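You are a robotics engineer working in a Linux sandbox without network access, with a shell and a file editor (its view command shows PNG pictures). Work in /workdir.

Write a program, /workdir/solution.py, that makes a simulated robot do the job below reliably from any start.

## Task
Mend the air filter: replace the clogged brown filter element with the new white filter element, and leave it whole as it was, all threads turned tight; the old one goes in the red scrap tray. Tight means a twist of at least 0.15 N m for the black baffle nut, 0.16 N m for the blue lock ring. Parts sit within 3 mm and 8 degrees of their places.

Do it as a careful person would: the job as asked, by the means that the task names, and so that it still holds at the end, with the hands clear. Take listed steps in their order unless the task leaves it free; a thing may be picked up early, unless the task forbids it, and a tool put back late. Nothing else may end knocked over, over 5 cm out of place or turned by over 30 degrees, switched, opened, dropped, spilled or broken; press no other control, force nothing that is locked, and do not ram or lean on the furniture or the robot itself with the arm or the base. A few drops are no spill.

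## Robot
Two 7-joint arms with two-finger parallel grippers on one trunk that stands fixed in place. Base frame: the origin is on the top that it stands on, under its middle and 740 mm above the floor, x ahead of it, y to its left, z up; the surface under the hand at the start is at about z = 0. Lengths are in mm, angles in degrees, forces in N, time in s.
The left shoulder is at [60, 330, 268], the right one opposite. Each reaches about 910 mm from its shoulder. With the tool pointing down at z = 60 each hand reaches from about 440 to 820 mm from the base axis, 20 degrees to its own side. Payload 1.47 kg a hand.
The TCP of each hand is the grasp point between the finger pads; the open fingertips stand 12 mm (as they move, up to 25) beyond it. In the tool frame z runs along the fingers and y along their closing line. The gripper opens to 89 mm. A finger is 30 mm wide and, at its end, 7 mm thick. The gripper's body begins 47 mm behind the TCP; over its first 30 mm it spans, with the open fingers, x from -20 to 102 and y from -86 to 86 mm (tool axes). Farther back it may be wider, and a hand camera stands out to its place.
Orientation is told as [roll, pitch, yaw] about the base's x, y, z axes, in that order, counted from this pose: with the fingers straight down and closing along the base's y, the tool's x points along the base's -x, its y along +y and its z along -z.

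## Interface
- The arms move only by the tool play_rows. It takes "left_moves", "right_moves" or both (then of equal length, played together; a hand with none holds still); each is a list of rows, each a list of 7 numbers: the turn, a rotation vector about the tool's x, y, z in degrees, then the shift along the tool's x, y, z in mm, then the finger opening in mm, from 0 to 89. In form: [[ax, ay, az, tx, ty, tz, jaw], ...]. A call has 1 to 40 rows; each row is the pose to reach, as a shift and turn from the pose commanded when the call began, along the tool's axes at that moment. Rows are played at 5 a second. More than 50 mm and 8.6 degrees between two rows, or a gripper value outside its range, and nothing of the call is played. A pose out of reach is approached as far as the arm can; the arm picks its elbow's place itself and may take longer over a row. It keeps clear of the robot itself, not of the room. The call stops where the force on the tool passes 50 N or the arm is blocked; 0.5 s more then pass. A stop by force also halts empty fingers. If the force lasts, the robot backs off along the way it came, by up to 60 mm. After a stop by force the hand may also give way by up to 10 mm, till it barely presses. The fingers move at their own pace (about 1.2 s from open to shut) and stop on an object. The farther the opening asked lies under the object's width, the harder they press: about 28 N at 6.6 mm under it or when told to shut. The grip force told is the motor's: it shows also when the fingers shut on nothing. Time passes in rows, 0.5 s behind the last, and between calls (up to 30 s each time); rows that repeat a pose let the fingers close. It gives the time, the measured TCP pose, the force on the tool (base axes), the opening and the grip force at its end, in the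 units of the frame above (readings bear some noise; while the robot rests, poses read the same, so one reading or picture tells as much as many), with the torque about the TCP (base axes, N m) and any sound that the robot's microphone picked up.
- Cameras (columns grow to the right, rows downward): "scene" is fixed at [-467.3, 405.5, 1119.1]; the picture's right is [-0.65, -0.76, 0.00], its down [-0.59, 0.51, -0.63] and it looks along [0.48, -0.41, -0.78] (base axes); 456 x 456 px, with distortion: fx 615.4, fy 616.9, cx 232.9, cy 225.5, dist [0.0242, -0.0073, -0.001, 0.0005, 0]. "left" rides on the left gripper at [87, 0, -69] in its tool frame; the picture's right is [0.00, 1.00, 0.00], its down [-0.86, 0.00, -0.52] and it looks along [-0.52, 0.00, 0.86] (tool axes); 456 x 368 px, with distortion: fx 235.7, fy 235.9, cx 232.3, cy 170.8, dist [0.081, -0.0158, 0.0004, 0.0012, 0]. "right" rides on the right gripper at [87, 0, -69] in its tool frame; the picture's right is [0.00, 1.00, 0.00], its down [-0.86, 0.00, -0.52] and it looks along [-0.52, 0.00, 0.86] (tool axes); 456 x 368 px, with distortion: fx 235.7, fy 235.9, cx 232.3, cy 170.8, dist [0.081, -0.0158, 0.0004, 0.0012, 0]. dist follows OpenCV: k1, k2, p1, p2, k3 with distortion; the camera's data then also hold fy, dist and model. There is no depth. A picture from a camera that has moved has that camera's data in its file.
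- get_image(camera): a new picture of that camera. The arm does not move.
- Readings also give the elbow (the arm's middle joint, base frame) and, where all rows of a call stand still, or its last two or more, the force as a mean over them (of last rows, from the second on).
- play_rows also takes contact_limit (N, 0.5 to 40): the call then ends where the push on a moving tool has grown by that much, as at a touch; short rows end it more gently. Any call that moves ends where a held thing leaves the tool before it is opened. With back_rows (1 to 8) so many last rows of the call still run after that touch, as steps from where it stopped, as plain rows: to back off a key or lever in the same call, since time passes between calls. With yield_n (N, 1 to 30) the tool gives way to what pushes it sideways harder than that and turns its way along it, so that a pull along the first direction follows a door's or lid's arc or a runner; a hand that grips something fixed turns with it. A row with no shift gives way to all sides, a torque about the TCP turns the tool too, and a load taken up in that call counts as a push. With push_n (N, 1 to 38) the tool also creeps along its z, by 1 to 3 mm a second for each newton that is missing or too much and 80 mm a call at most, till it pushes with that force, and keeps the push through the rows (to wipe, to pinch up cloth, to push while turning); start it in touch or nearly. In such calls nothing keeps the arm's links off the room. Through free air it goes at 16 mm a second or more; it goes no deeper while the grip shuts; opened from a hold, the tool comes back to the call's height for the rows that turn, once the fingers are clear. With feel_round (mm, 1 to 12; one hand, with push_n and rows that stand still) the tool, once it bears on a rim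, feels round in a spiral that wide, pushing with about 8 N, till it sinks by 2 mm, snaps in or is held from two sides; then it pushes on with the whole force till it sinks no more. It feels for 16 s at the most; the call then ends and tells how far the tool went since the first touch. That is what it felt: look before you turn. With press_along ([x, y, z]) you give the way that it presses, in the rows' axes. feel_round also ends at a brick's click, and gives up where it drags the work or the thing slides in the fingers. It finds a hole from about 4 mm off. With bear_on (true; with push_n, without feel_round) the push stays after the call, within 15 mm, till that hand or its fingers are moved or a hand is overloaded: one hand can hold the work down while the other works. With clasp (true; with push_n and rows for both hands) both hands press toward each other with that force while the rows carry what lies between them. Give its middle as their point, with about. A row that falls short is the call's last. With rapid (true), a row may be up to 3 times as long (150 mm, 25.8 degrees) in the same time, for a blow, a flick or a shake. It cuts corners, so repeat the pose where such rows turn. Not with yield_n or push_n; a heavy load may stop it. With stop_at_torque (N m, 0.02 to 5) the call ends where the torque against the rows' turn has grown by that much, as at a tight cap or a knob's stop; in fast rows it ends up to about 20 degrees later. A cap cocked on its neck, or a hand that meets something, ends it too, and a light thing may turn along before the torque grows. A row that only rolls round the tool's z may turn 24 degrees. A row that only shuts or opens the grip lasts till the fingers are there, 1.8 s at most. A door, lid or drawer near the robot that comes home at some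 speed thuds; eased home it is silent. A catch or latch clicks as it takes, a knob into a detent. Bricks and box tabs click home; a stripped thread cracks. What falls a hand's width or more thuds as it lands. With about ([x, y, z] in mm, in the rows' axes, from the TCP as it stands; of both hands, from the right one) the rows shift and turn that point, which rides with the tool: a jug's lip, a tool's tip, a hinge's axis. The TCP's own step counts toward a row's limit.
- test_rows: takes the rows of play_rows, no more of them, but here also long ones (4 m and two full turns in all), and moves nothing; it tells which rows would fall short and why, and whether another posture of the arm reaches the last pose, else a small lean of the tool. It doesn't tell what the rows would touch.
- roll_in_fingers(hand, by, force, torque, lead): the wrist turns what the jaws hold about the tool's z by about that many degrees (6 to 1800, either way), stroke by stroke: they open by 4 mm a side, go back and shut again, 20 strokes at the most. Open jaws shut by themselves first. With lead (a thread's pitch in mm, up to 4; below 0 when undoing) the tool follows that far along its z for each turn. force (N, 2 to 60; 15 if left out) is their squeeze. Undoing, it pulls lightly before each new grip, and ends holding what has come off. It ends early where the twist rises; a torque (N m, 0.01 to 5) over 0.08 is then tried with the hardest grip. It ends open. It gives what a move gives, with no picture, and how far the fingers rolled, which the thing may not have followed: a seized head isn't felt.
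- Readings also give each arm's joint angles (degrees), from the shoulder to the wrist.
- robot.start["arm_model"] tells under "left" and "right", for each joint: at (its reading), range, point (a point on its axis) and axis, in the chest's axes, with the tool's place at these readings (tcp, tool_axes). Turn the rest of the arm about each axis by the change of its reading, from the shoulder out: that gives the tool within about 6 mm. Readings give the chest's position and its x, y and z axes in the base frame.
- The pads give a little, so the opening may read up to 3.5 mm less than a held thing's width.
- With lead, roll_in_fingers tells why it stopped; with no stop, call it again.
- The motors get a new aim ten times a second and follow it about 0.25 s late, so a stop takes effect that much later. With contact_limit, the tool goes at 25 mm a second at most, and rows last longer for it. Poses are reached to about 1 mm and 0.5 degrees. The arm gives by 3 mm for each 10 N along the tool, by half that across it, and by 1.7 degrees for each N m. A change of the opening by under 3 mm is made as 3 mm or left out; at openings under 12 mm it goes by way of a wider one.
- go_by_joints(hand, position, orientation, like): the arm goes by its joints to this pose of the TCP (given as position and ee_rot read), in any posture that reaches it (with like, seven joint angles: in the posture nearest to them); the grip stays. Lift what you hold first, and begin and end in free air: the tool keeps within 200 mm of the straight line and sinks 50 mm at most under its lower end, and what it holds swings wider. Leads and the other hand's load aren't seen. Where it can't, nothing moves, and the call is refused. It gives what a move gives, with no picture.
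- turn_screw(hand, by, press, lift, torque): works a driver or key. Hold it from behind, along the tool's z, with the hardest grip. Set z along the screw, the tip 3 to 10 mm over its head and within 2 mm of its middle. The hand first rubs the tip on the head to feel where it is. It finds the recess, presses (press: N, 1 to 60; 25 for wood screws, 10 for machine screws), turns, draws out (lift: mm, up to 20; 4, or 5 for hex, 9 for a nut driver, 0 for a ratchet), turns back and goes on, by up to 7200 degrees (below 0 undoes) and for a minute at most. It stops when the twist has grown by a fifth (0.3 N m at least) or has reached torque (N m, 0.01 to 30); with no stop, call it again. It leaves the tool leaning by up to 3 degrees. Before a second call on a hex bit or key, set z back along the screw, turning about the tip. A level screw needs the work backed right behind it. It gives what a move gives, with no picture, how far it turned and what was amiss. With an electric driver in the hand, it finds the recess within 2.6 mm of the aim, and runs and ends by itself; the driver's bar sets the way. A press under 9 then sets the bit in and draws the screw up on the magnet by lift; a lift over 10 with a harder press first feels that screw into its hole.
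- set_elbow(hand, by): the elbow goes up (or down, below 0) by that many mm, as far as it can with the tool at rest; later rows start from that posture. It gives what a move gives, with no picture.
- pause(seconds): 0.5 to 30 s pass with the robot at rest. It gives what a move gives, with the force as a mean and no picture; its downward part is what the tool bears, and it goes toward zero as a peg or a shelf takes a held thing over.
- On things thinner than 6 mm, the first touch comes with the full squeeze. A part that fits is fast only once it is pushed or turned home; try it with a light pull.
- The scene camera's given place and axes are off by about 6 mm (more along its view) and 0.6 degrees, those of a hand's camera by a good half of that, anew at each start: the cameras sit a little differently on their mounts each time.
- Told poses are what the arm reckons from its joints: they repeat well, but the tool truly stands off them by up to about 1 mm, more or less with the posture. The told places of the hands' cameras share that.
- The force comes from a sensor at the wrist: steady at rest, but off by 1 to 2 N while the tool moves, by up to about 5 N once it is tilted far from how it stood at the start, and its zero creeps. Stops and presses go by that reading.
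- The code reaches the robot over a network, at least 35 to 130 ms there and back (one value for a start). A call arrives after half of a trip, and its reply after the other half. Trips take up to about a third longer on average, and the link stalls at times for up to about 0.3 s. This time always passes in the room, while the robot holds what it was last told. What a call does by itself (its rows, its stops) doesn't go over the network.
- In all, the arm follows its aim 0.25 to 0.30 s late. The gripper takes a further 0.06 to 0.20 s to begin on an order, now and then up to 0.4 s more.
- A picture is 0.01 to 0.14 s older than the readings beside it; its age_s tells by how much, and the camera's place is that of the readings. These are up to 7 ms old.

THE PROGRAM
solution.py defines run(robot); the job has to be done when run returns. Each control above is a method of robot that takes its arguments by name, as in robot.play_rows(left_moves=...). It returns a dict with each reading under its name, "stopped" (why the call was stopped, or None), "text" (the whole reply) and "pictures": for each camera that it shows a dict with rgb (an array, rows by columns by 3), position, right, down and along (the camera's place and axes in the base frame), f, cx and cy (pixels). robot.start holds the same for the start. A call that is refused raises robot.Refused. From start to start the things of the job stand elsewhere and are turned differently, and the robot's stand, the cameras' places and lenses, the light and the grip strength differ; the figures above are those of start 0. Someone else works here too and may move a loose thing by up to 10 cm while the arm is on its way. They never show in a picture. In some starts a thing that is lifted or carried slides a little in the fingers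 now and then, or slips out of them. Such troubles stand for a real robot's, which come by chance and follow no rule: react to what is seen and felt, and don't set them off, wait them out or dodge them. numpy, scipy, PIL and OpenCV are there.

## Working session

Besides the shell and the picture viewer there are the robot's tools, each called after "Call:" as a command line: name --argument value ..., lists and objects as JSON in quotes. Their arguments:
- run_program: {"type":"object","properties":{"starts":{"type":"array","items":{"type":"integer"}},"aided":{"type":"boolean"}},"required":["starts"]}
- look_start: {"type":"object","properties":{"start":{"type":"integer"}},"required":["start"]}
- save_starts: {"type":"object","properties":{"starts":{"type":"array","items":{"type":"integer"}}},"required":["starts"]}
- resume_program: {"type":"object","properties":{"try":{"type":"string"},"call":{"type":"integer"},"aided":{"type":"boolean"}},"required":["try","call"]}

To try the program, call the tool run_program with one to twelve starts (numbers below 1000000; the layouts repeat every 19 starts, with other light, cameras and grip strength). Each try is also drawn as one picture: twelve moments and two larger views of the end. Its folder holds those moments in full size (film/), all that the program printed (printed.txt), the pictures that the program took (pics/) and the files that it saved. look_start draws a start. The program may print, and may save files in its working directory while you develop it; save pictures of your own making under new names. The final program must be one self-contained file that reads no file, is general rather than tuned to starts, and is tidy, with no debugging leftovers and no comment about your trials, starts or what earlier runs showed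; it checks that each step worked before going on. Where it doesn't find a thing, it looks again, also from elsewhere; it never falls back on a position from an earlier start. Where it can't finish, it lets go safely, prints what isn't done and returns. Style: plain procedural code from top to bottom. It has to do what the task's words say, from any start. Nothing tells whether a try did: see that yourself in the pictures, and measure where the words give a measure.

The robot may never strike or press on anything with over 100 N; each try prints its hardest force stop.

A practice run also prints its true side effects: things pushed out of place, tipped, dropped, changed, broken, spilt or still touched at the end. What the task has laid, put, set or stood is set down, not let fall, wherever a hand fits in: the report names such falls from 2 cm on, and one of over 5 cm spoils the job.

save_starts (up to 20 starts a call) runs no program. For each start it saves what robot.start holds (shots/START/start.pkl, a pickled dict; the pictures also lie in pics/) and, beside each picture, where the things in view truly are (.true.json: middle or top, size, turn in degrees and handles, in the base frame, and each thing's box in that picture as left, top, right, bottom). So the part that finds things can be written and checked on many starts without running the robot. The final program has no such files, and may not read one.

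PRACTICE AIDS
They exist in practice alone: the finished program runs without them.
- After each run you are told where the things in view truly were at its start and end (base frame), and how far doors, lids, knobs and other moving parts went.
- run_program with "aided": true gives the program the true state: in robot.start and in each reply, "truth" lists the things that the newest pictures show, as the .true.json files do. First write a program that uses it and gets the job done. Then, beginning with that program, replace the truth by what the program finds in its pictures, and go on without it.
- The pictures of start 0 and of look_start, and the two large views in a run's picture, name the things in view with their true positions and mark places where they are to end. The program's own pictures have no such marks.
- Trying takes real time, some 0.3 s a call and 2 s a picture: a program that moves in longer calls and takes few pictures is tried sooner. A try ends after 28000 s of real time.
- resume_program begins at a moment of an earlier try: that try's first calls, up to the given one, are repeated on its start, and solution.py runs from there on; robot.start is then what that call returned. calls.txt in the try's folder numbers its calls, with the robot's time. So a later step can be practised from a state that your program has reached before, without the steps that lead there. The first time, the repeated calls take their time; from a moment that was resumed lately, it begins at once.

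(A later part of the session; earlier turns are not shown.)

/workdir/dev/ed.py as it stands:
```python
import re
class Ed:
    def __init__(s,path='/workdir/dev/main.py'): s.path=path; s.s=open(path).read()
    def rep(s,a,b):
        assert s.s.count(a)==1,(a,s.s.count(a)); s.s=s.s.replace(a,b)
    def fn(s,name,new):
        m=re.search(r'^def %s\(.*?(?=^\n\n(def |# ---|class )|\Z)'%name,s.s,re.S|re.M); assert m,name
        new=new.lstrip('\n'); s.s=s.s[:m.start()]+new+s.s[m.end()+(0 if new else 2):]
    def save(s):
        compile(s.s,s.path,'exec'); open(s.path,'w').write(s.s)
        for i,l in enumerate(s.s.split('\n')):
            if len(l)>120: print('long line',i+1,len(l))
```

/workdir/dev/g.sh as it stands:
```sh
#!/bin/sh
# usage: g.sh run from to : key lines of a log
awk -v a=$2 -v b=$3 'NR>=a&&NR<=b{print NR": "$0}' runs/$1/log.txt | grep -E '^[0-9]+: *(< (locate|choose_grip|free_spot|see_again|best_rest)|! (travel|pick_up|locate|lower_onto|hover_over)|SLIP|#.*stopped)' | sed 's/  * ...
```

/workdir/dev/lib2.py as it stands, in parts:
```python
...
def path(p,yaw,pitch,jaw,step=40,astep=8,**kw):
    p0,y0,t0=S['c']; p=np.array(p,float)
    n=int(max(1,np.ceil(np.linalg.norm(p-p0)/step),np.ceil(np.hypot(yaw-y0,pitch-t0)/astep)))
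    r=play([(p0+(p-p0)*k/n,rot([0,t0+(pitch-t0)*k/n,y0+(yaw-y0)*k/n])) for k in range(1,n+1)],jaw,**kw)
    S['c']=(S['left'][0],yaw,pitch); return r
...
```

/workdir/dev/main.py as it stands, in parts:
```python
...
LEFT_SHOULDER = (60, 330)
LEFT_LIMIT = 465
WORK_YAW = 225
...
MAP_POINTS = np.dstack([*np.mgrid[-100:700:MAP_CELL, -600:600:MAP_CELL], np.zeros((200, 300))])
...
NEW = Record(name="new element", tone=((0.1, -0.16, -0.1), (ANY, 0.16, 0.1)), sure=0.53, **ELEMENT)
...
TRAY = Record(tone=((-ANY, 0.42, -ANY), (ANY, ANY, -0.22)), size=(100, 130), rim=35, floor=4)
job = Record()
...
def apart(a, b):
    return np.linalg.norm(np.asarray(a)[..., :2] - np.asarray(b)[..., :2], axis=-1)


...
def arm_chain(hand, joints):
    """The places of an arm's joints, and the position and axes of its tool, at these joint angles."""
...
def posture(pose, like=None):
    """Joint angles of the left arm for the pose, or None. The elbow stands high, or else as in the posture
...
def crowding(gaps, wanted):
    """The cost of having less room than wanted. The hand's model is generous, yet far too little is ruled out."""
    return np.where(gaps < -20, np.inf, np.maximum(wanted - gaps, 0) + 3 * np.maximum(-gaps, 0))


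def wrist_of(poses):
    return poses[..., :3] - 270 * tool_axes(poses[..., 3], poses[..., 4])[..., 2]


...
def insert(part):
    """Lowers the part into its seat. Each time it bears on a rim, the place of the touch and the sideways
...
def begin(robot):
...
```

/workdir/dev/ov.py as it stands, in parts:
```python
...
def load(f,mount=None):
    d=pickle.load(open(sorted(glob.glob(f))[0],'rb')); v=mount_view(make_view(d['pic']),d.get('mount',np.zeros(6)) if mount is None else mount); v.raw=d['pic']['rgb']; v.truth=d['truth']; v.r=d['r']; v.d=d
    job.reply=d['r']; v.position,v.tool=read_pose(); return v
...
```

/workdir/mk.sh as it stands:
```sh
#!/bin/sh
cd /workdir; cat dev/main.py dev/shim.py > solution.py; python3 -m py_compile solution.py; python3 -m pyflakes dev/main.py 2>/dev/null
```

```bash
cd /workdir/dev && sed -n '654,655p' ../runs/050_start77/log.txt | cut -c1-100; grep -n -B12 -A12 "#332 " ../runs/050_start81/log.txt | sed 's/  */ /g' | cut -c1-150 | grep -v "picture\|best_rest"; grep -B6 -A3 "#498 " ../runs/050_start78/log.txt | sed 's/  */ /g' | cut -c1-150; cat > t24.py <<'EOF'
from ov import *
st=pickle.load(open('/workdir/shots/0/start.pkl','rb')); begin(Record(start=st))
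for p in [(130,117.6,180,165,0),(112,121,180,165,0),(93,123,180,165,0),(75,126,180,165,0),(56,129,180,165,0),(20,135,180,165,0),(177,147,56,225,0),(182,138,172,225,0),(246,218,160,225,0),(140,60,160,225,0),(100,60,160,225,0),(60,60,160,225,0),(60,30,160,225,0),(140,100,160,225,0)]:
    p=np.array(p,float); j=posture(p)
    print(p, round(apart(wrist_of(p),LEFT_SHOULDER)), None if j is None else (j.round(), arm_chain('left',j)[0][3].round()))
EOF
python3 t24.py
```

```text
          > travel [-53.2  147.18 173.   165.     0.  ]
            #451 go_b 0 t 829.7 [319.9, 150.5, 259.9] [0.2, 0.0, -134.9] F [0.0, 0.8, 0.5] T [-0.11,
467- #324 go_b 0 t 579.2 [240.0, 0.0, 154.2] [-0.2, -0.1, -149.8] F [-0.2, 0.5, 0.3] T [-0.07, -0.03, -0.02] w 88.5 0.1 E [35.1, 326.9, 564.9] 
468- #325 go_b 0 t 580.5 [225.1, -44.7, 232.6] [0.3, 0.2, 179.8] F [0.0, 0.1, -0.1] T [-0.03, 0.0, -0.02] w 88.5 0.1 E [37.0, 328.0, 565.1] 
469- #326 go_b 0 t 581.8 [209.6, -89.7, 310.3] [0.1, -0.1, 150.1] F [0.0, 0.0, 0.1] T [-0.01, 0.01, -0.02] w 88.5 0.2 E [55.0, 308.0, 564.9] 
470- #327 go_b 0 t 583.1 [209.8, -89.9, 232.3] [-0.3, 0.1, -179.8] F [0.1, 0.0, -0.3] T [-0.02, 0.01, -0.01] w 88.5 0.1 E [54.0, 296.0, 564.0] 
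471- #328 go_b 0 t 584.6 [209.9, -89.6, 154.6] [-0.2, 0.0, -150.0] F [0.1, -0.1, 0.1] T [0.01, 0.01, -0.01] w 88.5 0.0 E [83.0, 277.2, 560.1] 
472- ! travel there is no way to [ 54. 506. 154.]
475- > travel [120.44 106.14 154.5 210. 0. ]
476- #329 go_b 0 t 586.1 [187.4, -40.7, 153.7] [0.1, 0.0, -150.1] F [-0.1, 0.0, -0.2] T [-0.01, -0.01, -0.01] w 88.5 0.1 E [13.0, 306.2, 561.0] 
477- #330 go_b 0 t 587.2 [165.0, 8.5, 154.8] [0.1, 0.0, -150.1] F [-0.1, 0.0, -0.2] T [-0.01, -0.02, -0.01] w 88.5 0.0 E [-80.9, 326.9, 530.1] 
478- #331 go_b 0 t 588.5 [143.2, 57.7, 154.6] [0.0, 0.1, -149.9] F [-0.1, -0.1, -0.1] T [0.01, -0.02, -0.01] w 88.5 0.0 E [-183.0, 329.1, 440.0] 
479: #332 go_b 0 t 589.8 [120.5, 106.2, 155.1] [0.2, 0.0, -149.9] F [0.0, -0.2, -0.1] T [0.03, 0.0, -0.01] w 88.5 0.1 E [-232.9, 328.1, 321.0] 
481- > travel [120.44 106.14 134.5 105. 0. ]
482- #334 go_b 0 t 591.2 [180.2, 103.0, 154.6] [-0.1, -0.2, -149.9] F [-0.1, 0.0, -0.1] T [-0.02, -0.02, -0.01] w 88.5 0.1 E [-179.9, 325.9, 445.0] 
483- #335 go_b 0 t 592.5 [239.8, 99.8, 154.8] [-0.1, -0.2, -149.9] F [0.1, 0.2, -0.2] T [-0.05, 0.02, 0.0] w 88.5 0.1 E [-84.9, 338.1, 528.0] 
484- #336 go_b 0 t 595.3 [239.9, 100.0, 141.0] [-0.1, 0.0, 105.0] F [-0.2, 0.1, 0.1] T [-0.03, -0.03, -0.01] w 88.5 0.0 E [-77.1, 336.7, 532.1] 
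485- #337 go_b 0 t 596.6 [180.1, 103.3, 141.4] [-0.2, 0.0, 105.1] F [0.0, -0.2, 0.1] T [0.02, 0.01, -0.01] w 88.5 0.1 E [-176.0, 329.0, 449.9] 
486- #338 go_b 0 t 597.9 [120.6, 106.4, 140.5] [-0.2, 0.0, 105.1] F [0.2, -0.1, 0.0] T [0.0, 0.03, -0.01] w 88.5 0.0 E [-233.2, 331.0, 318.0] 
487- #339 go_b 0 t 598.7 [120.2, 105.8, 134.1] [-0.1, 0.0, 105.1] F [-0.1, 0.2, 0.0] T [-0.04, -0.01, -0.01] w 88.5 0.1 E [-235.2, 323.9, 304.0] 
491- > travel [ 300. -130. 380. 0. 30.]
 < insert bowl guard None TRUTH [[140.0, -121.0, 90.0], 0, [61.0, 119.0]]
 > run_down lock ring
 > travel [ 142.34 -112.43 183. 70. 30. ]
 #495 play 1 t 931.5 [140.4, -119.9, 180.4] [-0.1, -0.1, -135.2] F [0.8, 0.5, 0.3] T [-0.09, 0.12, 0.0] w 67.5 0.0 E [74.1, 274.9, 560.0] 
 #496 go_b 0 t 933.0 [190.0, -9.6, 179.7] [0.1, 0.1, -135.1] F [0.6, 0.2, 0.4] T [-0.03, 0.09, -0.01] w 67.5 0.1 E [-34.1, 327.0, 550.0] 
 #497 go_b 0 t 935.0 [240.5, 99.8, 180.1] [-0.1, 0.2, -135.1] F [0.7, 0.3, 0.5] T [-0.06, 0.11, -0.01] w 67.5 0.0 E [-98.0, 337.9, 520.0] 
 #498 go_b 0 t 937.6 [239.8, 99.8, 181.6] [0.0, 15.0, 147.4] F [0.6, 0.2, 0.2] T [-0.02, 0.11, -0.03] w 67.5 0.0 E [-189.0, 329.0, 431.0] 
 #499 go_b 0 t 940.3 [240.4, 99.4, 183.5] [-0.1, 29.8, 70.0] F [0.6, -0.4, 0.0] T [0.03, 0.07, -0.04] w 67.5 0.0 E [-110.1, 331.0, 513.0] 
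 #500 go_b 0 t 942.3 [191.1, -6.5, 183.2] [0.1, 30.0, 70.0] F [1.0, -0.2, 0.2] T [0.02, 0.13, -0.08] w 67.5 0.0 E [-97.9, 335.1, 520.0] 
 #501 go_b 0 t 943.3 [166.4, -59.1, 183.0] [0.2, 29.9, 70.0] F [0.6, -0.3, 0.1] T [0.03, 0.09, -0.06] w 67.5 0.0 E [-71.9, 327.8, 534.9] 
[130.  117.6 180.  165.    0. ] 224 (array([  8., -82.,  48., 160.,  48.,  95.,   8.]), array([-228.,  331.,  345.]))
[112. 121. 180. 165.   0.] 215 (array([ -16., -113.,   47.,  157.,   58.,  127.,   -9.]), array([-203.,  217.,  186.]))
[ 93. 123. 180. 165.   0.] 210 (array([ -10., -113.,   46.,  158.,   57.,  127.,   -5.]), array([-214.,  245.,  186.]))
[ 75. 126. 180. 165.   0.] 205 (array([  -4., -113.,   46.,  159.,   56.,  127.,    0.]), array([-221.,  273.,  187.]))
[ 56. 129. 180. 165.   0.] 201 (array([   2., -113.,   46.,  159.,   55.,  127.,    6.]), array([-225.,  302.,  187.]))
[ 20. 135. 180. 165.   0.] 199 None
[177. 147.  56. 225.   0.] 217 (array([ 19., -44.,  54., 175.,  50.,  47.,  69.]), array([-125.,  350.,  501.]))
[182. 138. 172. 225.   0.] 227 (array([ 10., -66.,  42., 163.,  38.,  79.,  67.]), array([-193.,  340.,  425.]))
[246. 218. 160. 225.   0.] 217 (array([  7., -56.,  24., 168.,  21.,  67.,  58.]), array([-157.,  337.,  471.]))
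[140.  60. 160. 225.   0.] 282 (array([ 14., -57.,  54., 155.,  45.,  73.,  80.]), array([-171.,  346.,  455.]))
[100.  60. 160. 225.   0.] 273 (array([ 10., -76.,  59., 155.,  56.,  90.,  77.]), array([-222.,  334.,  363.]))
[ 60.  60. 160. 225.   0.] 270 None
[ 60.  30. 160. 225.   0.] 300 None
[140. 100. 160. 225.   0.] 244 (array([ 10., -72.,  52., 160.,  49.,  85.,  71.]), array([-213.,  338.,  388.]))
```

```bash
cd /workdir/dev && n=$(grep -n "#366 " ../runs/050_start81/log.txt | cut -d: -f1); sed -n "$n,+52p" ../runs/050_start81/log.txt | grep -E "#|travel|choose" | grep -v picture | sed 's/  */ /g; s/ F \[.* w / w /' | cut -c1-130
```

```text
 #366 go_b 0 t 629.7 [85.5, 50.4, 77.5] [-0.1, -15.2, -150.0] w 44.4 0.1 E [-78.0, 361.9, 529.9] 
 #368 play 1 t 630.6 [85.7, 51.6, 73.3] [0.0, -15.2, -150.0] w 44.4 0.0 E [-74.9, 360.1, 530.8] 
 #370 play 6 t 632.5 [85.4, 51.1, 43.5] [0.0, -15.2, -150.0] w 44.4 0.1 E [-38.9, 331.3, 549.1] 
 #371 play 1 t 633.9 [85.3, 51.1, 43.5] [0.0, -15.2, -150.0] w 24.8 27.5 E [-40.0, 331.2, 549.0] 
 #373 play 3 t 635.2 [85.3, 51.3, 58.3] [0.0, -15.2, -150.1] w 24.8 27.4 E [-58.9, 347.0, 539.9] 
 > travel [ 141.75 -167.55 163.31 225. -15. ]
 ! travel the arm cannot go to [ 85. 51. 72. 210. -15.] (it found no way there; nothing moved)
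 #374 play 6 t 637.1 [84.9, 51.6, 118.1] [-0.1, -15.2, -150.0] w 24.8 27.6 E [-105.1, 390.0, 508.0] 
 > travel [ 141.75 -167.55 163.31 225. -15. ]
 #375 go_b 0 t 638.5 [85.0, 51.0, 164.1] [0.0, -15.1, -149.9] w 24.8 26.7 E [-197.0, 343.0, 419.0] 
 #376 go_b 0 t 639.8 [162.7, 25.3, 164.0] [-0.1, -15.1, -149.9] w 24.8 27.5 E [-83.1, 328.1, 528.9] 
 #377 go_b 0 t 640.9 [201.4, 12.2, 163.8] [0.0, -15.1, -149.9] w 24.8 26.7 E [-18.1, 326.2, 554.9] 
 #378 go_b 0 t 642.0 [239.9, -0.2, 163.8] [0.2, -15.2, -150.2] w 24.8 27.1 E [40.0, 326.0, 564.8] 
 #379 go_b 0 t 643.0 [240.1, 0.3, 163.8] [0.0, -14.9, -135.1] w 24.8 26.4 E [20.1, 328.8, 563.0] 
 #380 go_b 0 t 644.3 [190.7, -84.0, 163.4] [0.0, -15.0, -135.2] w 24.8 26.8 E [57.0, 301.0, 564.0] 
 #381 go_b 0 t 645.4 [141.6, -167.6, 164.2] [0.0, -15.0, -135.2] w 24.8 26.8 E [93.0, 254.1, 554.0] 
 #383 play 1 t 646.6 [141.9, -167.6, 163.3] [0.0, -14.9, -135.1] w 24.8 27.1 E [94.1, 253.2, 553.9] 
 #384 play 40 t 655.2 [141.8, -167.9, 115.9] [0.0, -14.9, -135.2] w 24.8 26.7 E [109.1, 231.8, 545.1] 
 #385 play 24 t 659.8 [141.9, -167.8, 95.5] [0.0, -15.0, -135.1] w 24.8 27.0 E [116.9, 222.0, 539.9] stopped in row 20 (left hand)
 #387 play 1 t 661.1 [141.9, -167.8, 95.4] [0.0, -15.0, -135.1] w 44.8 0.0 E [116.9, 222.0, 539.9] 
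 #388 play 4 t 662.5 [141.6, -167.8, 129.8] [0.0, -15.0, -135.1] w 44.8 0.0 E [104.0, 238.9, 547.9] 
```

```bash
cd /workdir && cat > /tmp/ed4.py <<'EOF'
import sys; sys.path.insert(0,'/workdir/dev')
from ed import Ed
e=Ed()
e.rep("""    free &= MAP_POINTS[..., 1] < LEFT_LIMIT
    job.ground = free | (apart(MAP_POINTS, TRAY.middle) < 95) | (apart(MAP_POINTS, NEW.foot) < 25)
""","""    x, y = MAP_POINTS[..., 0], MAP_POINTS[..., 1]
    job.ground = free | (apart(MAP_POINTS, TRAY.middle) < 95) | (apart(MAP_POINTS, NEW.foot) < 25)
    job.ground &= (x > 20) & (y < LEFT_LIMIT) & (apart(MAP_POINTS, LEFT_SHOULDER) > 170)
""")
e.rep("""    free |= MAP_POINTS[..., 0] < 110
""","""    free = (free | (x < 110)) & (y < LEFT_LIMIT)
""")
e.rep("(MAP_POINTS[..., 0] + facing * job.room < 520)","(x + facing * job.room < 520)")
e.rep('''    """Maps the open ground, and the distance''','''    """Maps the open ground in reach, and the distance''')
e.rep('''to whatever stands on the table besides the robot and the job's
    things. A front''','''to whatever stands on the table besides the robot and the
    job's things. A front''')
e.rep("""    return fit.x if np.abs(fit.fun[:19]).max() < 2 and fit.fun[19] < 5 else None
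""","""    wrung = arm_chain("left", fit.x)[0][3][0] < ELBOW_BACK_LIMIT
    return fit.x if np.abs(fit.fun[:19]).max() < 2 and fit.fun[19] < 5 and not wrung else None
""")
e.rep('''given, and never further out than the shoulder, for there is a wall at that side."""''',
'''given, and never further out than the shoulder, for there is a wall at that side. Where that would wring the
    elbow far back, the arm might choose a posture of its own, so such a pose counts as out of reach."""''')
e.rep("LEFT_LIMIT = 465\n","LEFT_LIMIT = 465\nELBOW_BACK_LIMIT = -208\n")
e.rep('''    """A place on bare table for the held part, near the filter but clear of the work to come, and a yaw."""''',
'''    """A place on bare table for the held part, near the filter but clear of the work to come, and a yaw. A part
    that lies with its top away from the camera is best turned round, so that the next grip can stand it up."""''')
e.rep("""    costs = np.tile(costs, len(yaws)) + 2 * crowding(gaps, 25) + 0.1 * abs(poses[:, 3] - WORK_YAW)
""","""    liked_yaw = WORK_YAW - 180 * (job.held.axis[0] < -0.7)
    costs = np.tile(costs, len(yaws)) + 2 * crowding(gaps, 25) + 0.1 * abs(poses[:, 3] - liked_yaw)
""")
e.save()
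EOF
python3 /tmp/ed4.py; awk 'length>120' dev/main.py; sed -n "/^def map_clutter/,/^def set_filter/p" dev/main.py; n=$(grep -n "#493 \|#490 " runs/050_start77/log.txt | head -1| cut -d: -f1); dev/g.sh 050_start77 716 900 170 | grep -v best_rest
```

```text
def map_clutter(views):
    """Maps the open ground in reach, and the distance to whatever stands on the table besides the robot and the
    job's things. A front that faces the robot, short of the back wall, is the leaflet's, which leans away."""
    free = np.any([sample(view.bare, project(view, MAP_POINTS)) > 0.5 for view in views], 0)
    x, y = MAP_POINTS[..., 0], MAP_POINTS[..., 1]
    job.ground = free | (apart(MAP_POINTS, TRAY.middle) < 95) | (apart(MAP_POINTS, NEW.foot) < 25)
    job.ground &= (x > 20) & (y < LEFT_LIMIT) & (apart(MAP_POINTS, LEFT_SHOULDER) > 170)
    known = [(job.axis, 105), (TRAY.middle, 100), (NEW.foot, 45)] + [(body, 120) for body in ROBOT_BODIES]
    for place, radius in known:
        free |= apart(MAP_POINTS, place) < radius
    free = (free | (x < 110)) & (y < LEFT_LIMIT)
    free = cv2.morphologyEx(free.astype(np.uint8), cv2.MORPH_CLOSE, np.ones((3, 3), np.uint8))
    outside, inside = (cv2.distanceTransform(mask, cv2.DIST_L2, 5) for mask in (free, 1 - free))
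    job.room = MAP_CELL * (outside - inside)
    facing = np.clip(-np.gradient(cv2.GaussianBlur(job.room, (0, 0), 2), MAP_CELL, axis=0), 0, 1)
    job.lean = 0.4 * facing ** 2 * (x + facing * job.room < 520)


def set_filter_axis(place):
716: < locate filter bowl None TRUTH [[285.0, 8.0, 20.0], 92, [-11.0, 51.0]] mid [285.32 7.47 20.12] tilt 92
718: < choose_grip filter bowl {pose=[287.97 6.08 30.01 -27.72 0. ] pitch=0 width=38.20 cost=15.00} 
726: < see_again filter bowl True TRUTH [[285.0, 8.0, 20.0], 92, [-11.0, 51.0]] mid [286.09 6.31 20.12] tilt 92
731: < see_again filter bowl True TRUTH [[285.0, 8.0, 20.0], 92, [-11.0, 51.0]] mid [286.18 6.32 20.12] tilt 92
740: < free_spot filter bowl ([395. 80. 0.], 225.00) 
753: #503 play 32 t 911.0 [393.0, 78.0, 30.5] [0.1, 0.1, -135.2] F [0.0, 0.6, 0.8] T [-0.12, -0.03, 0.02] w 38.9 27.3 E [155.0, 270.0, 543.1] hardest press of base, trunk
778: < locate filter bowl None TRUTH [[397.0, 81.0, 20.0], 92, [-11.0, 51.0]] mid [397.05 80.59 20.12] tilt 92
780: < choose_grip filter bowl {pose=[394.92 78.48 30.84 44.64 20. ] pitch=20 width=38.20 cost=15.00} 
790: < see_again filter bowl True TRUTH [[397.0, 81.0, 20.0], 92, [-11.0, 51.0]] mid [397.14 81.03 20.12] tilt 92
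795: < see_again filter bowl True TRUTH [[397.0, 81.0, 20.0], 92, [-11.0, 51.0]] mid [397.19 81.43 20.12] tilt 92
804: < free_spot filter bowl ([395. 80. 0.], 195.00) 
818: #538 play 30 t 973.5 [398.0, 80.6, 31.8] [0.0, 20.0, -164.9] F [-0.6, 1.2, 0.1] T [-0.16, -0.08, -0.04] w 38.3 27.6 E [153.9, 279.9, 546.1] hardest press of base, tr
846: < locate filter bowl None TRUTH [[392.0, 92.0, 20.0], 92, [-6.0, 47.0]] mid [392.77 90.7 20.12] tilt 92
848: < choose_grip filter bowl {pose=[395.67 91.44 31.39 194.34 -30. ] pitch=62.00 width=38.20 cost=1.20} 
856: < see_again filter bowl True TRUTH [[392.0, 92.0, 20.0], 92, [-6.0, 47.0]] mid [392.81 91.6 20.12] tilt 92
861: < see_again filter bowl True TRUTH [[392.0, 92.0, 20.0], 92, [-6.0, 47.0]] mid [392.85 91.56 20.12] tilt 92
870: < free_spot filter bowl ([455. 95. 0.], 195.00) 
884: #574 play 32 t 1031.9 [444.9, 91.6, 53.0] [-0.1, 61.8, -165.0] F [-0.3, 0.8, 1.0] T [-0.11, 0.02, -0.14] w 37.6 27.8 E [159.9, 228.0, 529.1] hardest press of base, t
```

```bash
cd /workdir; ./mk.sh; wc -l dev/main.py solution.py; sed -n 1,330p dev/main.py
```

```text
  1321 dev/main.py
  1392 solution.py
  2713 total
"""Replaces the element of the air filter, with the left arm and its hand camera.

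Lengths are in mm, angles in degrees, forces in N and torques in N m.
A pose is (x, y, z, yaw, pitch) of the left TCP. Every part is round; its foot is the middle of its lower end.
"""
from types import SimpleNamespace as Record

import cv2
import numpy as np
from scipy.optimize import least_squares
from scipy.spatial.transform import Rotation

UP = np.array([0.0, 0.0, 1.0])
FINGERS_DOWN = np.diag([-1.0, 1.0, -1.0])
ANY = 9.0
ATTEMPTS = 7

# The robot's own fixed bodies, as upright cylinders (x, y, radius, top).
ROBOT_BODIES = [(0, 0, 55, 900), (50, 0, 37, 145), (60, 330, 66, 900), (60, -330, 66, 400), (80, -365, 66, 400)]
RIGHT_ARM_AWAY = [-150, 15, 45, 110, 0, 50, 90]
LEFT_SHOULDER = (60, 330)
LEFT_LIMIT = 465
ELBOW_BACK_LIMIT = -208
WORK_YAW = 225
CARRYING_PITCH = 35
STEEPEST_PITCH = 70
TURNING_PLACES = [(240, 0), (240, 100), (320, 150), (210, -90)]
SURVEY_POSES = [(300, -130, 380, 0, 30), (330, 130, 380, 0, 30), (300, 110, 330, 0, 0)]
FURTHER_POSES = [(230, -200, 350, 0, 10), (260, -60, 330, 60, 10), (380, 160, 340, 90, 0), (240, -120, 340, 225, 0)]
MAP_CELL = 4
MAP_POINTS = np.dstack([*np.mgrid[-100:700:MAP_CELL, -600:600:MAP_CELL], np.zeros((200, 300))])

# A thread has its lead and its number of turns. The hand works it at a pitch, with the TCP at an offset from
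# the axis and at a height (when tight), in strokes between two yaws; it aims well above the needed twist.
RING_THREAD = Record(name="lock ring", lead=2.0, turns=2.0, width=57.6, needed=0.16, aim=0.3,
                     pitch=30, offset=7.6, height=80.4, yaws=(-10, 70))
NUT_THREAD = Record(name="baffle nut", lead=1.0, turns=6.2, width=29.6, needed=0.15, aim=0.27,
                    pitch=0, offset=0.0, height=115.5, yaws=(170, 262))

# What is known of a part:
#   section   its outline as (radius, height); the guard's depends on the lock ring, see section_of
#   tone      the limits of its brightness, warmth and greenness against the table
#   patch     (radius, height) of a circle on it that has this tone
#   sure      the edge score that close views of it exceed
#   width     the opening that holds it; grip: the TCP's height over its foot when it does
#   seat      the height of its foot in the filter; entry: the height from which it can touch on the way there
#   tilts     those at which it can rest when it has fallen over
#   mark      how far up its axis the tone's middle then is; waist: how far up the fingers then take it
ELEMENT = dict(section=[(7, 0), (12.25, 0), (12.25, 36), (7, 36)], radius=12.4, height=36, patch=(9.7, 36),
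               width=24.6, grip=44, seat=52, entry=99, thread=None, tilts=(90,), mark=18, waist=29)
OLD = Record(name="clogged element", tone=((-ANY, 0.14, -0.16), (-0.08, 0.9, 0.1)), sure=0.6, **ELEMENT)
NEW = Record(name="new element", tone=((0.1, -0.16, -0.1), (ANY, 0.16, 0.1)), sure=0.53, **ELEMENT)
NUT = Record(name="baffle nut", section=[(3, 0), (15, 0), (15, 12), (0, 14.5), (0, 10), (3, 10)], radius=15,
             height=14.5, tone=((-ANY, -0.2, -0.15), (-0.33, 0.18, 0.12)), patch=(8, 13), sure=0.56,
             width=29.6, grip=27.5, seat=94.2, entry=99, thread=NUT_THREAD, tilts=(88, 180), mark=7, waist=21)
BOWL = Record(name="filter bowl", radius=21, height=86,
              section=[(0, 0), (21.4, 0), (21.4, 6.6), (18.6, 6.6), (18.6, 63.5), (17.2, 68.2), (13.4, 72),
                       (8.7, 74.3), (4.9, 75.3), (4.9, 83.3), (3.2, 85.8), (0, 85.8)],
              tone=((-ANY, 0.25, 0.02), (ANY, ANY, 0.6)), patch=(2, 84), sure=0.37,
              width=38.2, grip=63, seat=52, entry=103, thread=None, tilts=(92,), mark=80, waist=46)
GUARD = Record(name="bowl guard", section=None, radius=29, height=58,
               tone=((-ANY, -ANY, -0.3), (-0.05, -0.2, 0.1)), patch=(26, 12), sure=0.55,
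               width=44.5, grip=51, seat=61, entry=146, thread=RING_THREAD, tilts=(96, 97.5, 99), mark=8, waist=46)
PARTS = (GUARD, BOWL, NUT, OLD, NEW)
TRAY = Record(tone=((-ANY, 0.42, -ANY), (ANY, ANY, -0.22)), size=(100, 130), rim=35, floor=4)

job = Record()


class Trouble(Exception):
    """A step did not work."""


class NoWay(Trouble):
    """The arm cannot get to a pose."""


# ------------------------------------------------------------------------------------------------ geometry

def unit(vectors):
    return vectors / (np.linalg.norm(vectors, axis=-1, keepdims=True) + 1e-9)


def direction(azimuth):
    angle = np.radians(azimuth)
    return np.stack([np.cos(angle), np.sin(angle), 0 * angle], -1)


def circle(radius, count=12):
    return radius * direction(np.arange(count) * 360 / count)


def square_grid(reach, step):
    steps = np.arange(-reach, reach + step / 2, step)
    return np.array([(x, y, 0) for x in steps for y in steps], float)


def at(place, height):
    return np.array([place[0], place[1], height], float)


def apart(a, b):
    return np.linalg.norm(np.asarray(a)[..., :2] - np.asarray(b)[..., :2], axis=-1)


def tilt_of(axis):
    return np.degrees(np.arccos(np.clip(axis[2], -1, 1)))


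def tool_axes(yaw, pitch=0.0, roll=0.0):
    angles = np.stack(np.broadcast_arrays(roll, pitch, yaw), -1)
    return Rotation.from_euler("xyz", angles, degrees=True).as_matrix() @ FINGERS_DOWN


def pose_of(position, yaw, pitch=0.0):
    return np.array([*position, yaw, pitch], float)


def raised(pose, by):
    return pose + [0, 0, by, 0, 0]


def less_pitched(poses):
    return np.concatenate([poses[..., :4], np.clip(poses[..., 4:], -CARRYING_PITCH, CARRYING_PITCH)], -1)


def line(start, end, step=35.0, turn=7.5):
    """Poses from after start up to end, no more than a step and a turn apart."""
    change = end - start
    count = int(np.ceil(max(np.linalg.norm(change[:3]) / step, np.linalg.norm(change[3:]) / turn, 1)))
    return start + change * np.arange(1, count + 1)[:, None] / count


def section_of(part, foot, axis=UP):
    """The part's section when it is placed so. The lock ring hangs down from the guard as far as it can; on a
    fallen guard it may have slid up, which tilts that further."""
    if part is not GUARD:
        return part.section
    on_thread = abs(foot[2] - GUARD.seat) < 4
    hang = np.clip(foot[2], 0, 8) - on_thread * np.clip(RING_THREAD.lead * RING_THREAD.undone / 360, 0, 4)
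    hang = np.interp(tilt_of(axis), (96, 99), (hang, -10))
    skirt = 25.5 if hang >= 0 else 23
    return [(skirt, -hang), (29, -hang), (29, 16.3 - hang), (22.5, 16.3 - hang), (22.5, 58), (20.25, 58),
            (20.25, 0), (skirt, 0)]


def extent(part, axis):
    """How far the part reaches below and above its foot when its axis points that way."""
    radii, heights = np.array(section_of(part, np.zeros(3), axis)).T
    spread = radii * np.hypot(axis[0], axis[1])
    return (spread - heights * axis[2]).max(), (spread + heights * axis[2]).max()


def middle_of(part, foot, axis):
    return foot + part.height / 2 * axis


# ------------------------------------------------------------------------------------------------ moving

def read_pose(hand="left"):
    roll, pitch, yaw = job.reply[hand + "_ee_rot"]
    return np.array(job.reply[hand + "_position"], float), tool_axes(yaw, pitch, roll)


def read_twist():
    return job.reply["left_torque"][2]


def read_force():
    return np.array(job.reply["left_contact_force"], float)


def track(gain):
    """Draws the reckoning of the commanded pose, on which all rows build, towards the measured pose."""
    position, axes = read_pose()
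    turn = Rotation.from_matrix(job.axes.T @ axes).as_rotvec()
    job.position = job.position + gain * (position - job.position)
    job.axes = job.axes @ Rotation.from_rotvec(gain * turn).as_matrix()


def adopt_measured_pose():
    job.position, job.axes = read_pose()
    _, pitch, yaw = job.reply["left_ee_rot"]
    job.pose = pose_of(job.position, job.pose[3] + (yaw - job.pose[3] + 180) % 360 - 180, pitch)


def make_rows(way, position, axes, jaw):
    turns = Rotation.from_matrix(axes.T @ tool_axes(way[:, 3], way[:, 4])).as_rotvec(degrees=True)
    return np.column_stack([turns, (way[:, :3] - position) @ axes, np.full(len(way), jaw)]).tolist()


def take_reply(reply, pose):
    """Notes where a move has ended, and checks that a held part is still there. Returns why it stopped."""
    job.reply = reply
    stopped = reply["stopped"] or ("out of reach" if "out of reach" in reply["text"] else None)
    slipped = job.held and (reply["left_gripper_width"] < job.held.width - 4 or reply["left_grasp_force"] < 3)
    if stopped or slipped:
        adopt_measured_pose()
    else:
        job.pose, job.position, job.axes = pose, pose[:3], tool_axes(*pose[3:])
    if slipped:
        part, job.held = job.held.part, None
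        part.last_place = job.position
        raise Trouble(f"the {part.name} slipped out of the fingers")
    return stopped


def follow(way, **limits):
    """Plays the poses. Returns True if one of the given limits ended the way early."""
    for first in range(0, len(way), 40):
        poses = way[first:first + 40]
        rows = make_rows(poses, job.position, job.axes, job.jaw)
        stopped = take_reply(job.robot.play_rows(left_moves=rows, **limits), poses[-1])
        if stopped and (not limits or stopped == "out of reach"):
            raise Trouble(f"the arm was stopped ({stopped})")
        if stopped:
            return True
    return False


def move(pose, step=35.0):
    """Goes straight to the pose through free air."""
    follow(line(job.pose, pose, step))
    track(1.0 if np.linalg.norm(read_pose()[0] - job.position) > 1.3 else 0.3)


def feel(pose, step, limit):
    """Goes straight towards the pose. Returns True if it touched something on the way."""
    return follow(line(job.pose, pose, step), contact_limit=limit)


def set_jaw(opening):
    job.jaw = float(opening)
    follow(job.pose[None])


def squeeze(width):
    """Shuts the fingers on a thing of that width. Returns whether they found it."""
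    set_jaw(width - 12)
    return abs(job.reply["left_gripper_width"] - width) < 2.5 and job.reply["left_grasp_force"] > 8


def arm_chain(hand, joints):
    """The places of an arm's joints, and the position and axes of its tool, at these joint angles."""
    model = job.robot.start["arm_model"][hand]
    turns = unit(np.array(model["axis"])) * (joints - np.array(model["at"]))[:, None]
    axes, shift, places = np.eye(3), np.array(job.robot.start["chest position"], float), []
    for point, turn in zip(np.array(model["point"]), Rotation.from_rotvec(turns, degrees=True).as_matrix()):
        places.append(axes @ point + shift)
        shift, axes = shift + axes @ (point - turn @ point), axes @ turn
    return places, axes @ model["tcp"] + shift, axes @ np.array(model["tool_axes"]).T


def posture(pose, like=None):
    """Joint angles of the left arm for the pose, or None. The elbow stands high, or else as in the posture
    given, and never further out than the shoulder, for there is a wall at that side. Where that would wring the
    elbow far back, the arm might choose a posture of its own, so such a pose counts as out of reach."""
    low, high = np.array(job.robot.start["arm_model"]["left"]["range"]).T
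    wanted = tool_axes(*pose[3:])

    def errors(joints):
        places, position, axes = arm_chain("left", joints)
        elbow = places[3] - places[1]
        sideways = np.cross(unit(at(places[4] - places[1], 0)), elbow)[2]
        liking = [joints[0] / 80, sideways / 30] if like is None else (joints - like) / 20
        beyond = np.maximum(np.maximum(low + 4 - joints, joints - high + 4), 0)
        return np.concatenate([position - pose[:3], 200 * (axes - wanted).ravel(), beyond,
                               [max(elbow[1] + 5, 0) / 8], liking])

    fit = least_squares(errors, [30, -10, 20, 120, 0, 60, pose[3] - 125] if like is None else like, max_nfev=40)
    wrung = arm_chain("left", fit.x)[0][3][0] < ELBOW_BACK_LIMIT
    return fit.x if np.abs(fit.fun[:19]).max() < 2 and fit.fun[19] < 5 and not wrung else None


def hops(start, start_joints, end, end_joints, depth=4):
    """Poses and postures up to the end, so close that going by joints keeps the tool near the straight line."""
    joints = (start_joints + end_joints) / 2
    first, middle, last = (np.append(position, 100 * axes[:, 2]) for _, position, axes in
                           (arm_chain("left", angles) for angles in (start_joints, joints, end_joints)))
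    if depth == 0 or np.linalg.norm(middle - (first + last) / 2) < 9:
        return [(end, end_joints)]
    pose = (start + end) / 2
    joints = posture(pose, joints)
    if joints is None:
        raise NoWay(f"{np.round(pose)} is out of reach")
    return hops(start, start_joints, pose, joints, depth - 1) + hops(pose, joints, end, end_joints, depth - 1)


def swing_to(goal):
    """Goes to the pose by joints. Rows would leave the elbow's place to the arm, which does not see the room."""
    goal_joints = posture(goal)
    if goal_joints is None:
        raise NoWay(f"{np.round(goal)} is out of reach")
    for pose, joints in hops(job.pose, np.array(job.reply["left_joint angles"], float), goal, goal_joints):
        try:
            reply = job.robot.go_by_joints(hand="left", position=pose[:3].tolist(), like=joints.tolist(),
                                           orientation=[0.0, float(pose[4]), float((pose[3] + 180) % 360 - 180)])
        except job.robot.Refused as refusal:
            job.refused_poses.append(pose)
            raise NoWay(f"the arm cannot go to {np.round(pose)} ({refusal})")
        stopped = take_reply(reply, pose)
        if stopped:
            raise Trouble(f"the arm was stopped ({stopped})")


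def put_right_arm_away():
    """Swings the right arm out to its own side, where it neither hides nor hinders anything."""
    position, axes = read_pose("right")
    _, pitch, yaw = job.reply["right_ee_rot"]
    way = line(pose_of(position, yaw, pitch), pose_of((330, -560, 450), yaw, pitch))
    job.reply = job.robot.play_rows(right_moves=make_rows(way, position, axes, 89.0))
    _, position, axes = arm_chain("right", RIGHT_ARM_AWAY)
    orientation = Rotation.from_matrix(axes @ FINGERS_DOWN).as_euler("xyz", degrees=True)
    job.reply = job.robot.go_by_joints(hand="right", position=position.tolist(), orientation=orientation.tolist(),
                                       like=RIGHT_ARM_AWAY)
    if np.linalg.norm(read_pose("right")[0] - position) > 40:
        raise Trouble("the right arm did not get out of the way")


# ------------------------------------------------------------------------------------------------ keeping clear

def on_filter(part):
    return part.foot is not None and job.axis is not None and apart(part.foot, job.axis) < 8


def filter_top():
    """How high the filter reaches. A part whose place is not known may be on it."""
    stacked = [part for part in PARTS if on_filter(part) or part.foot is None]
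    return max([99] + [part.seat + part.height for part in stacked if not (job.held and job.held.part is part)])
```

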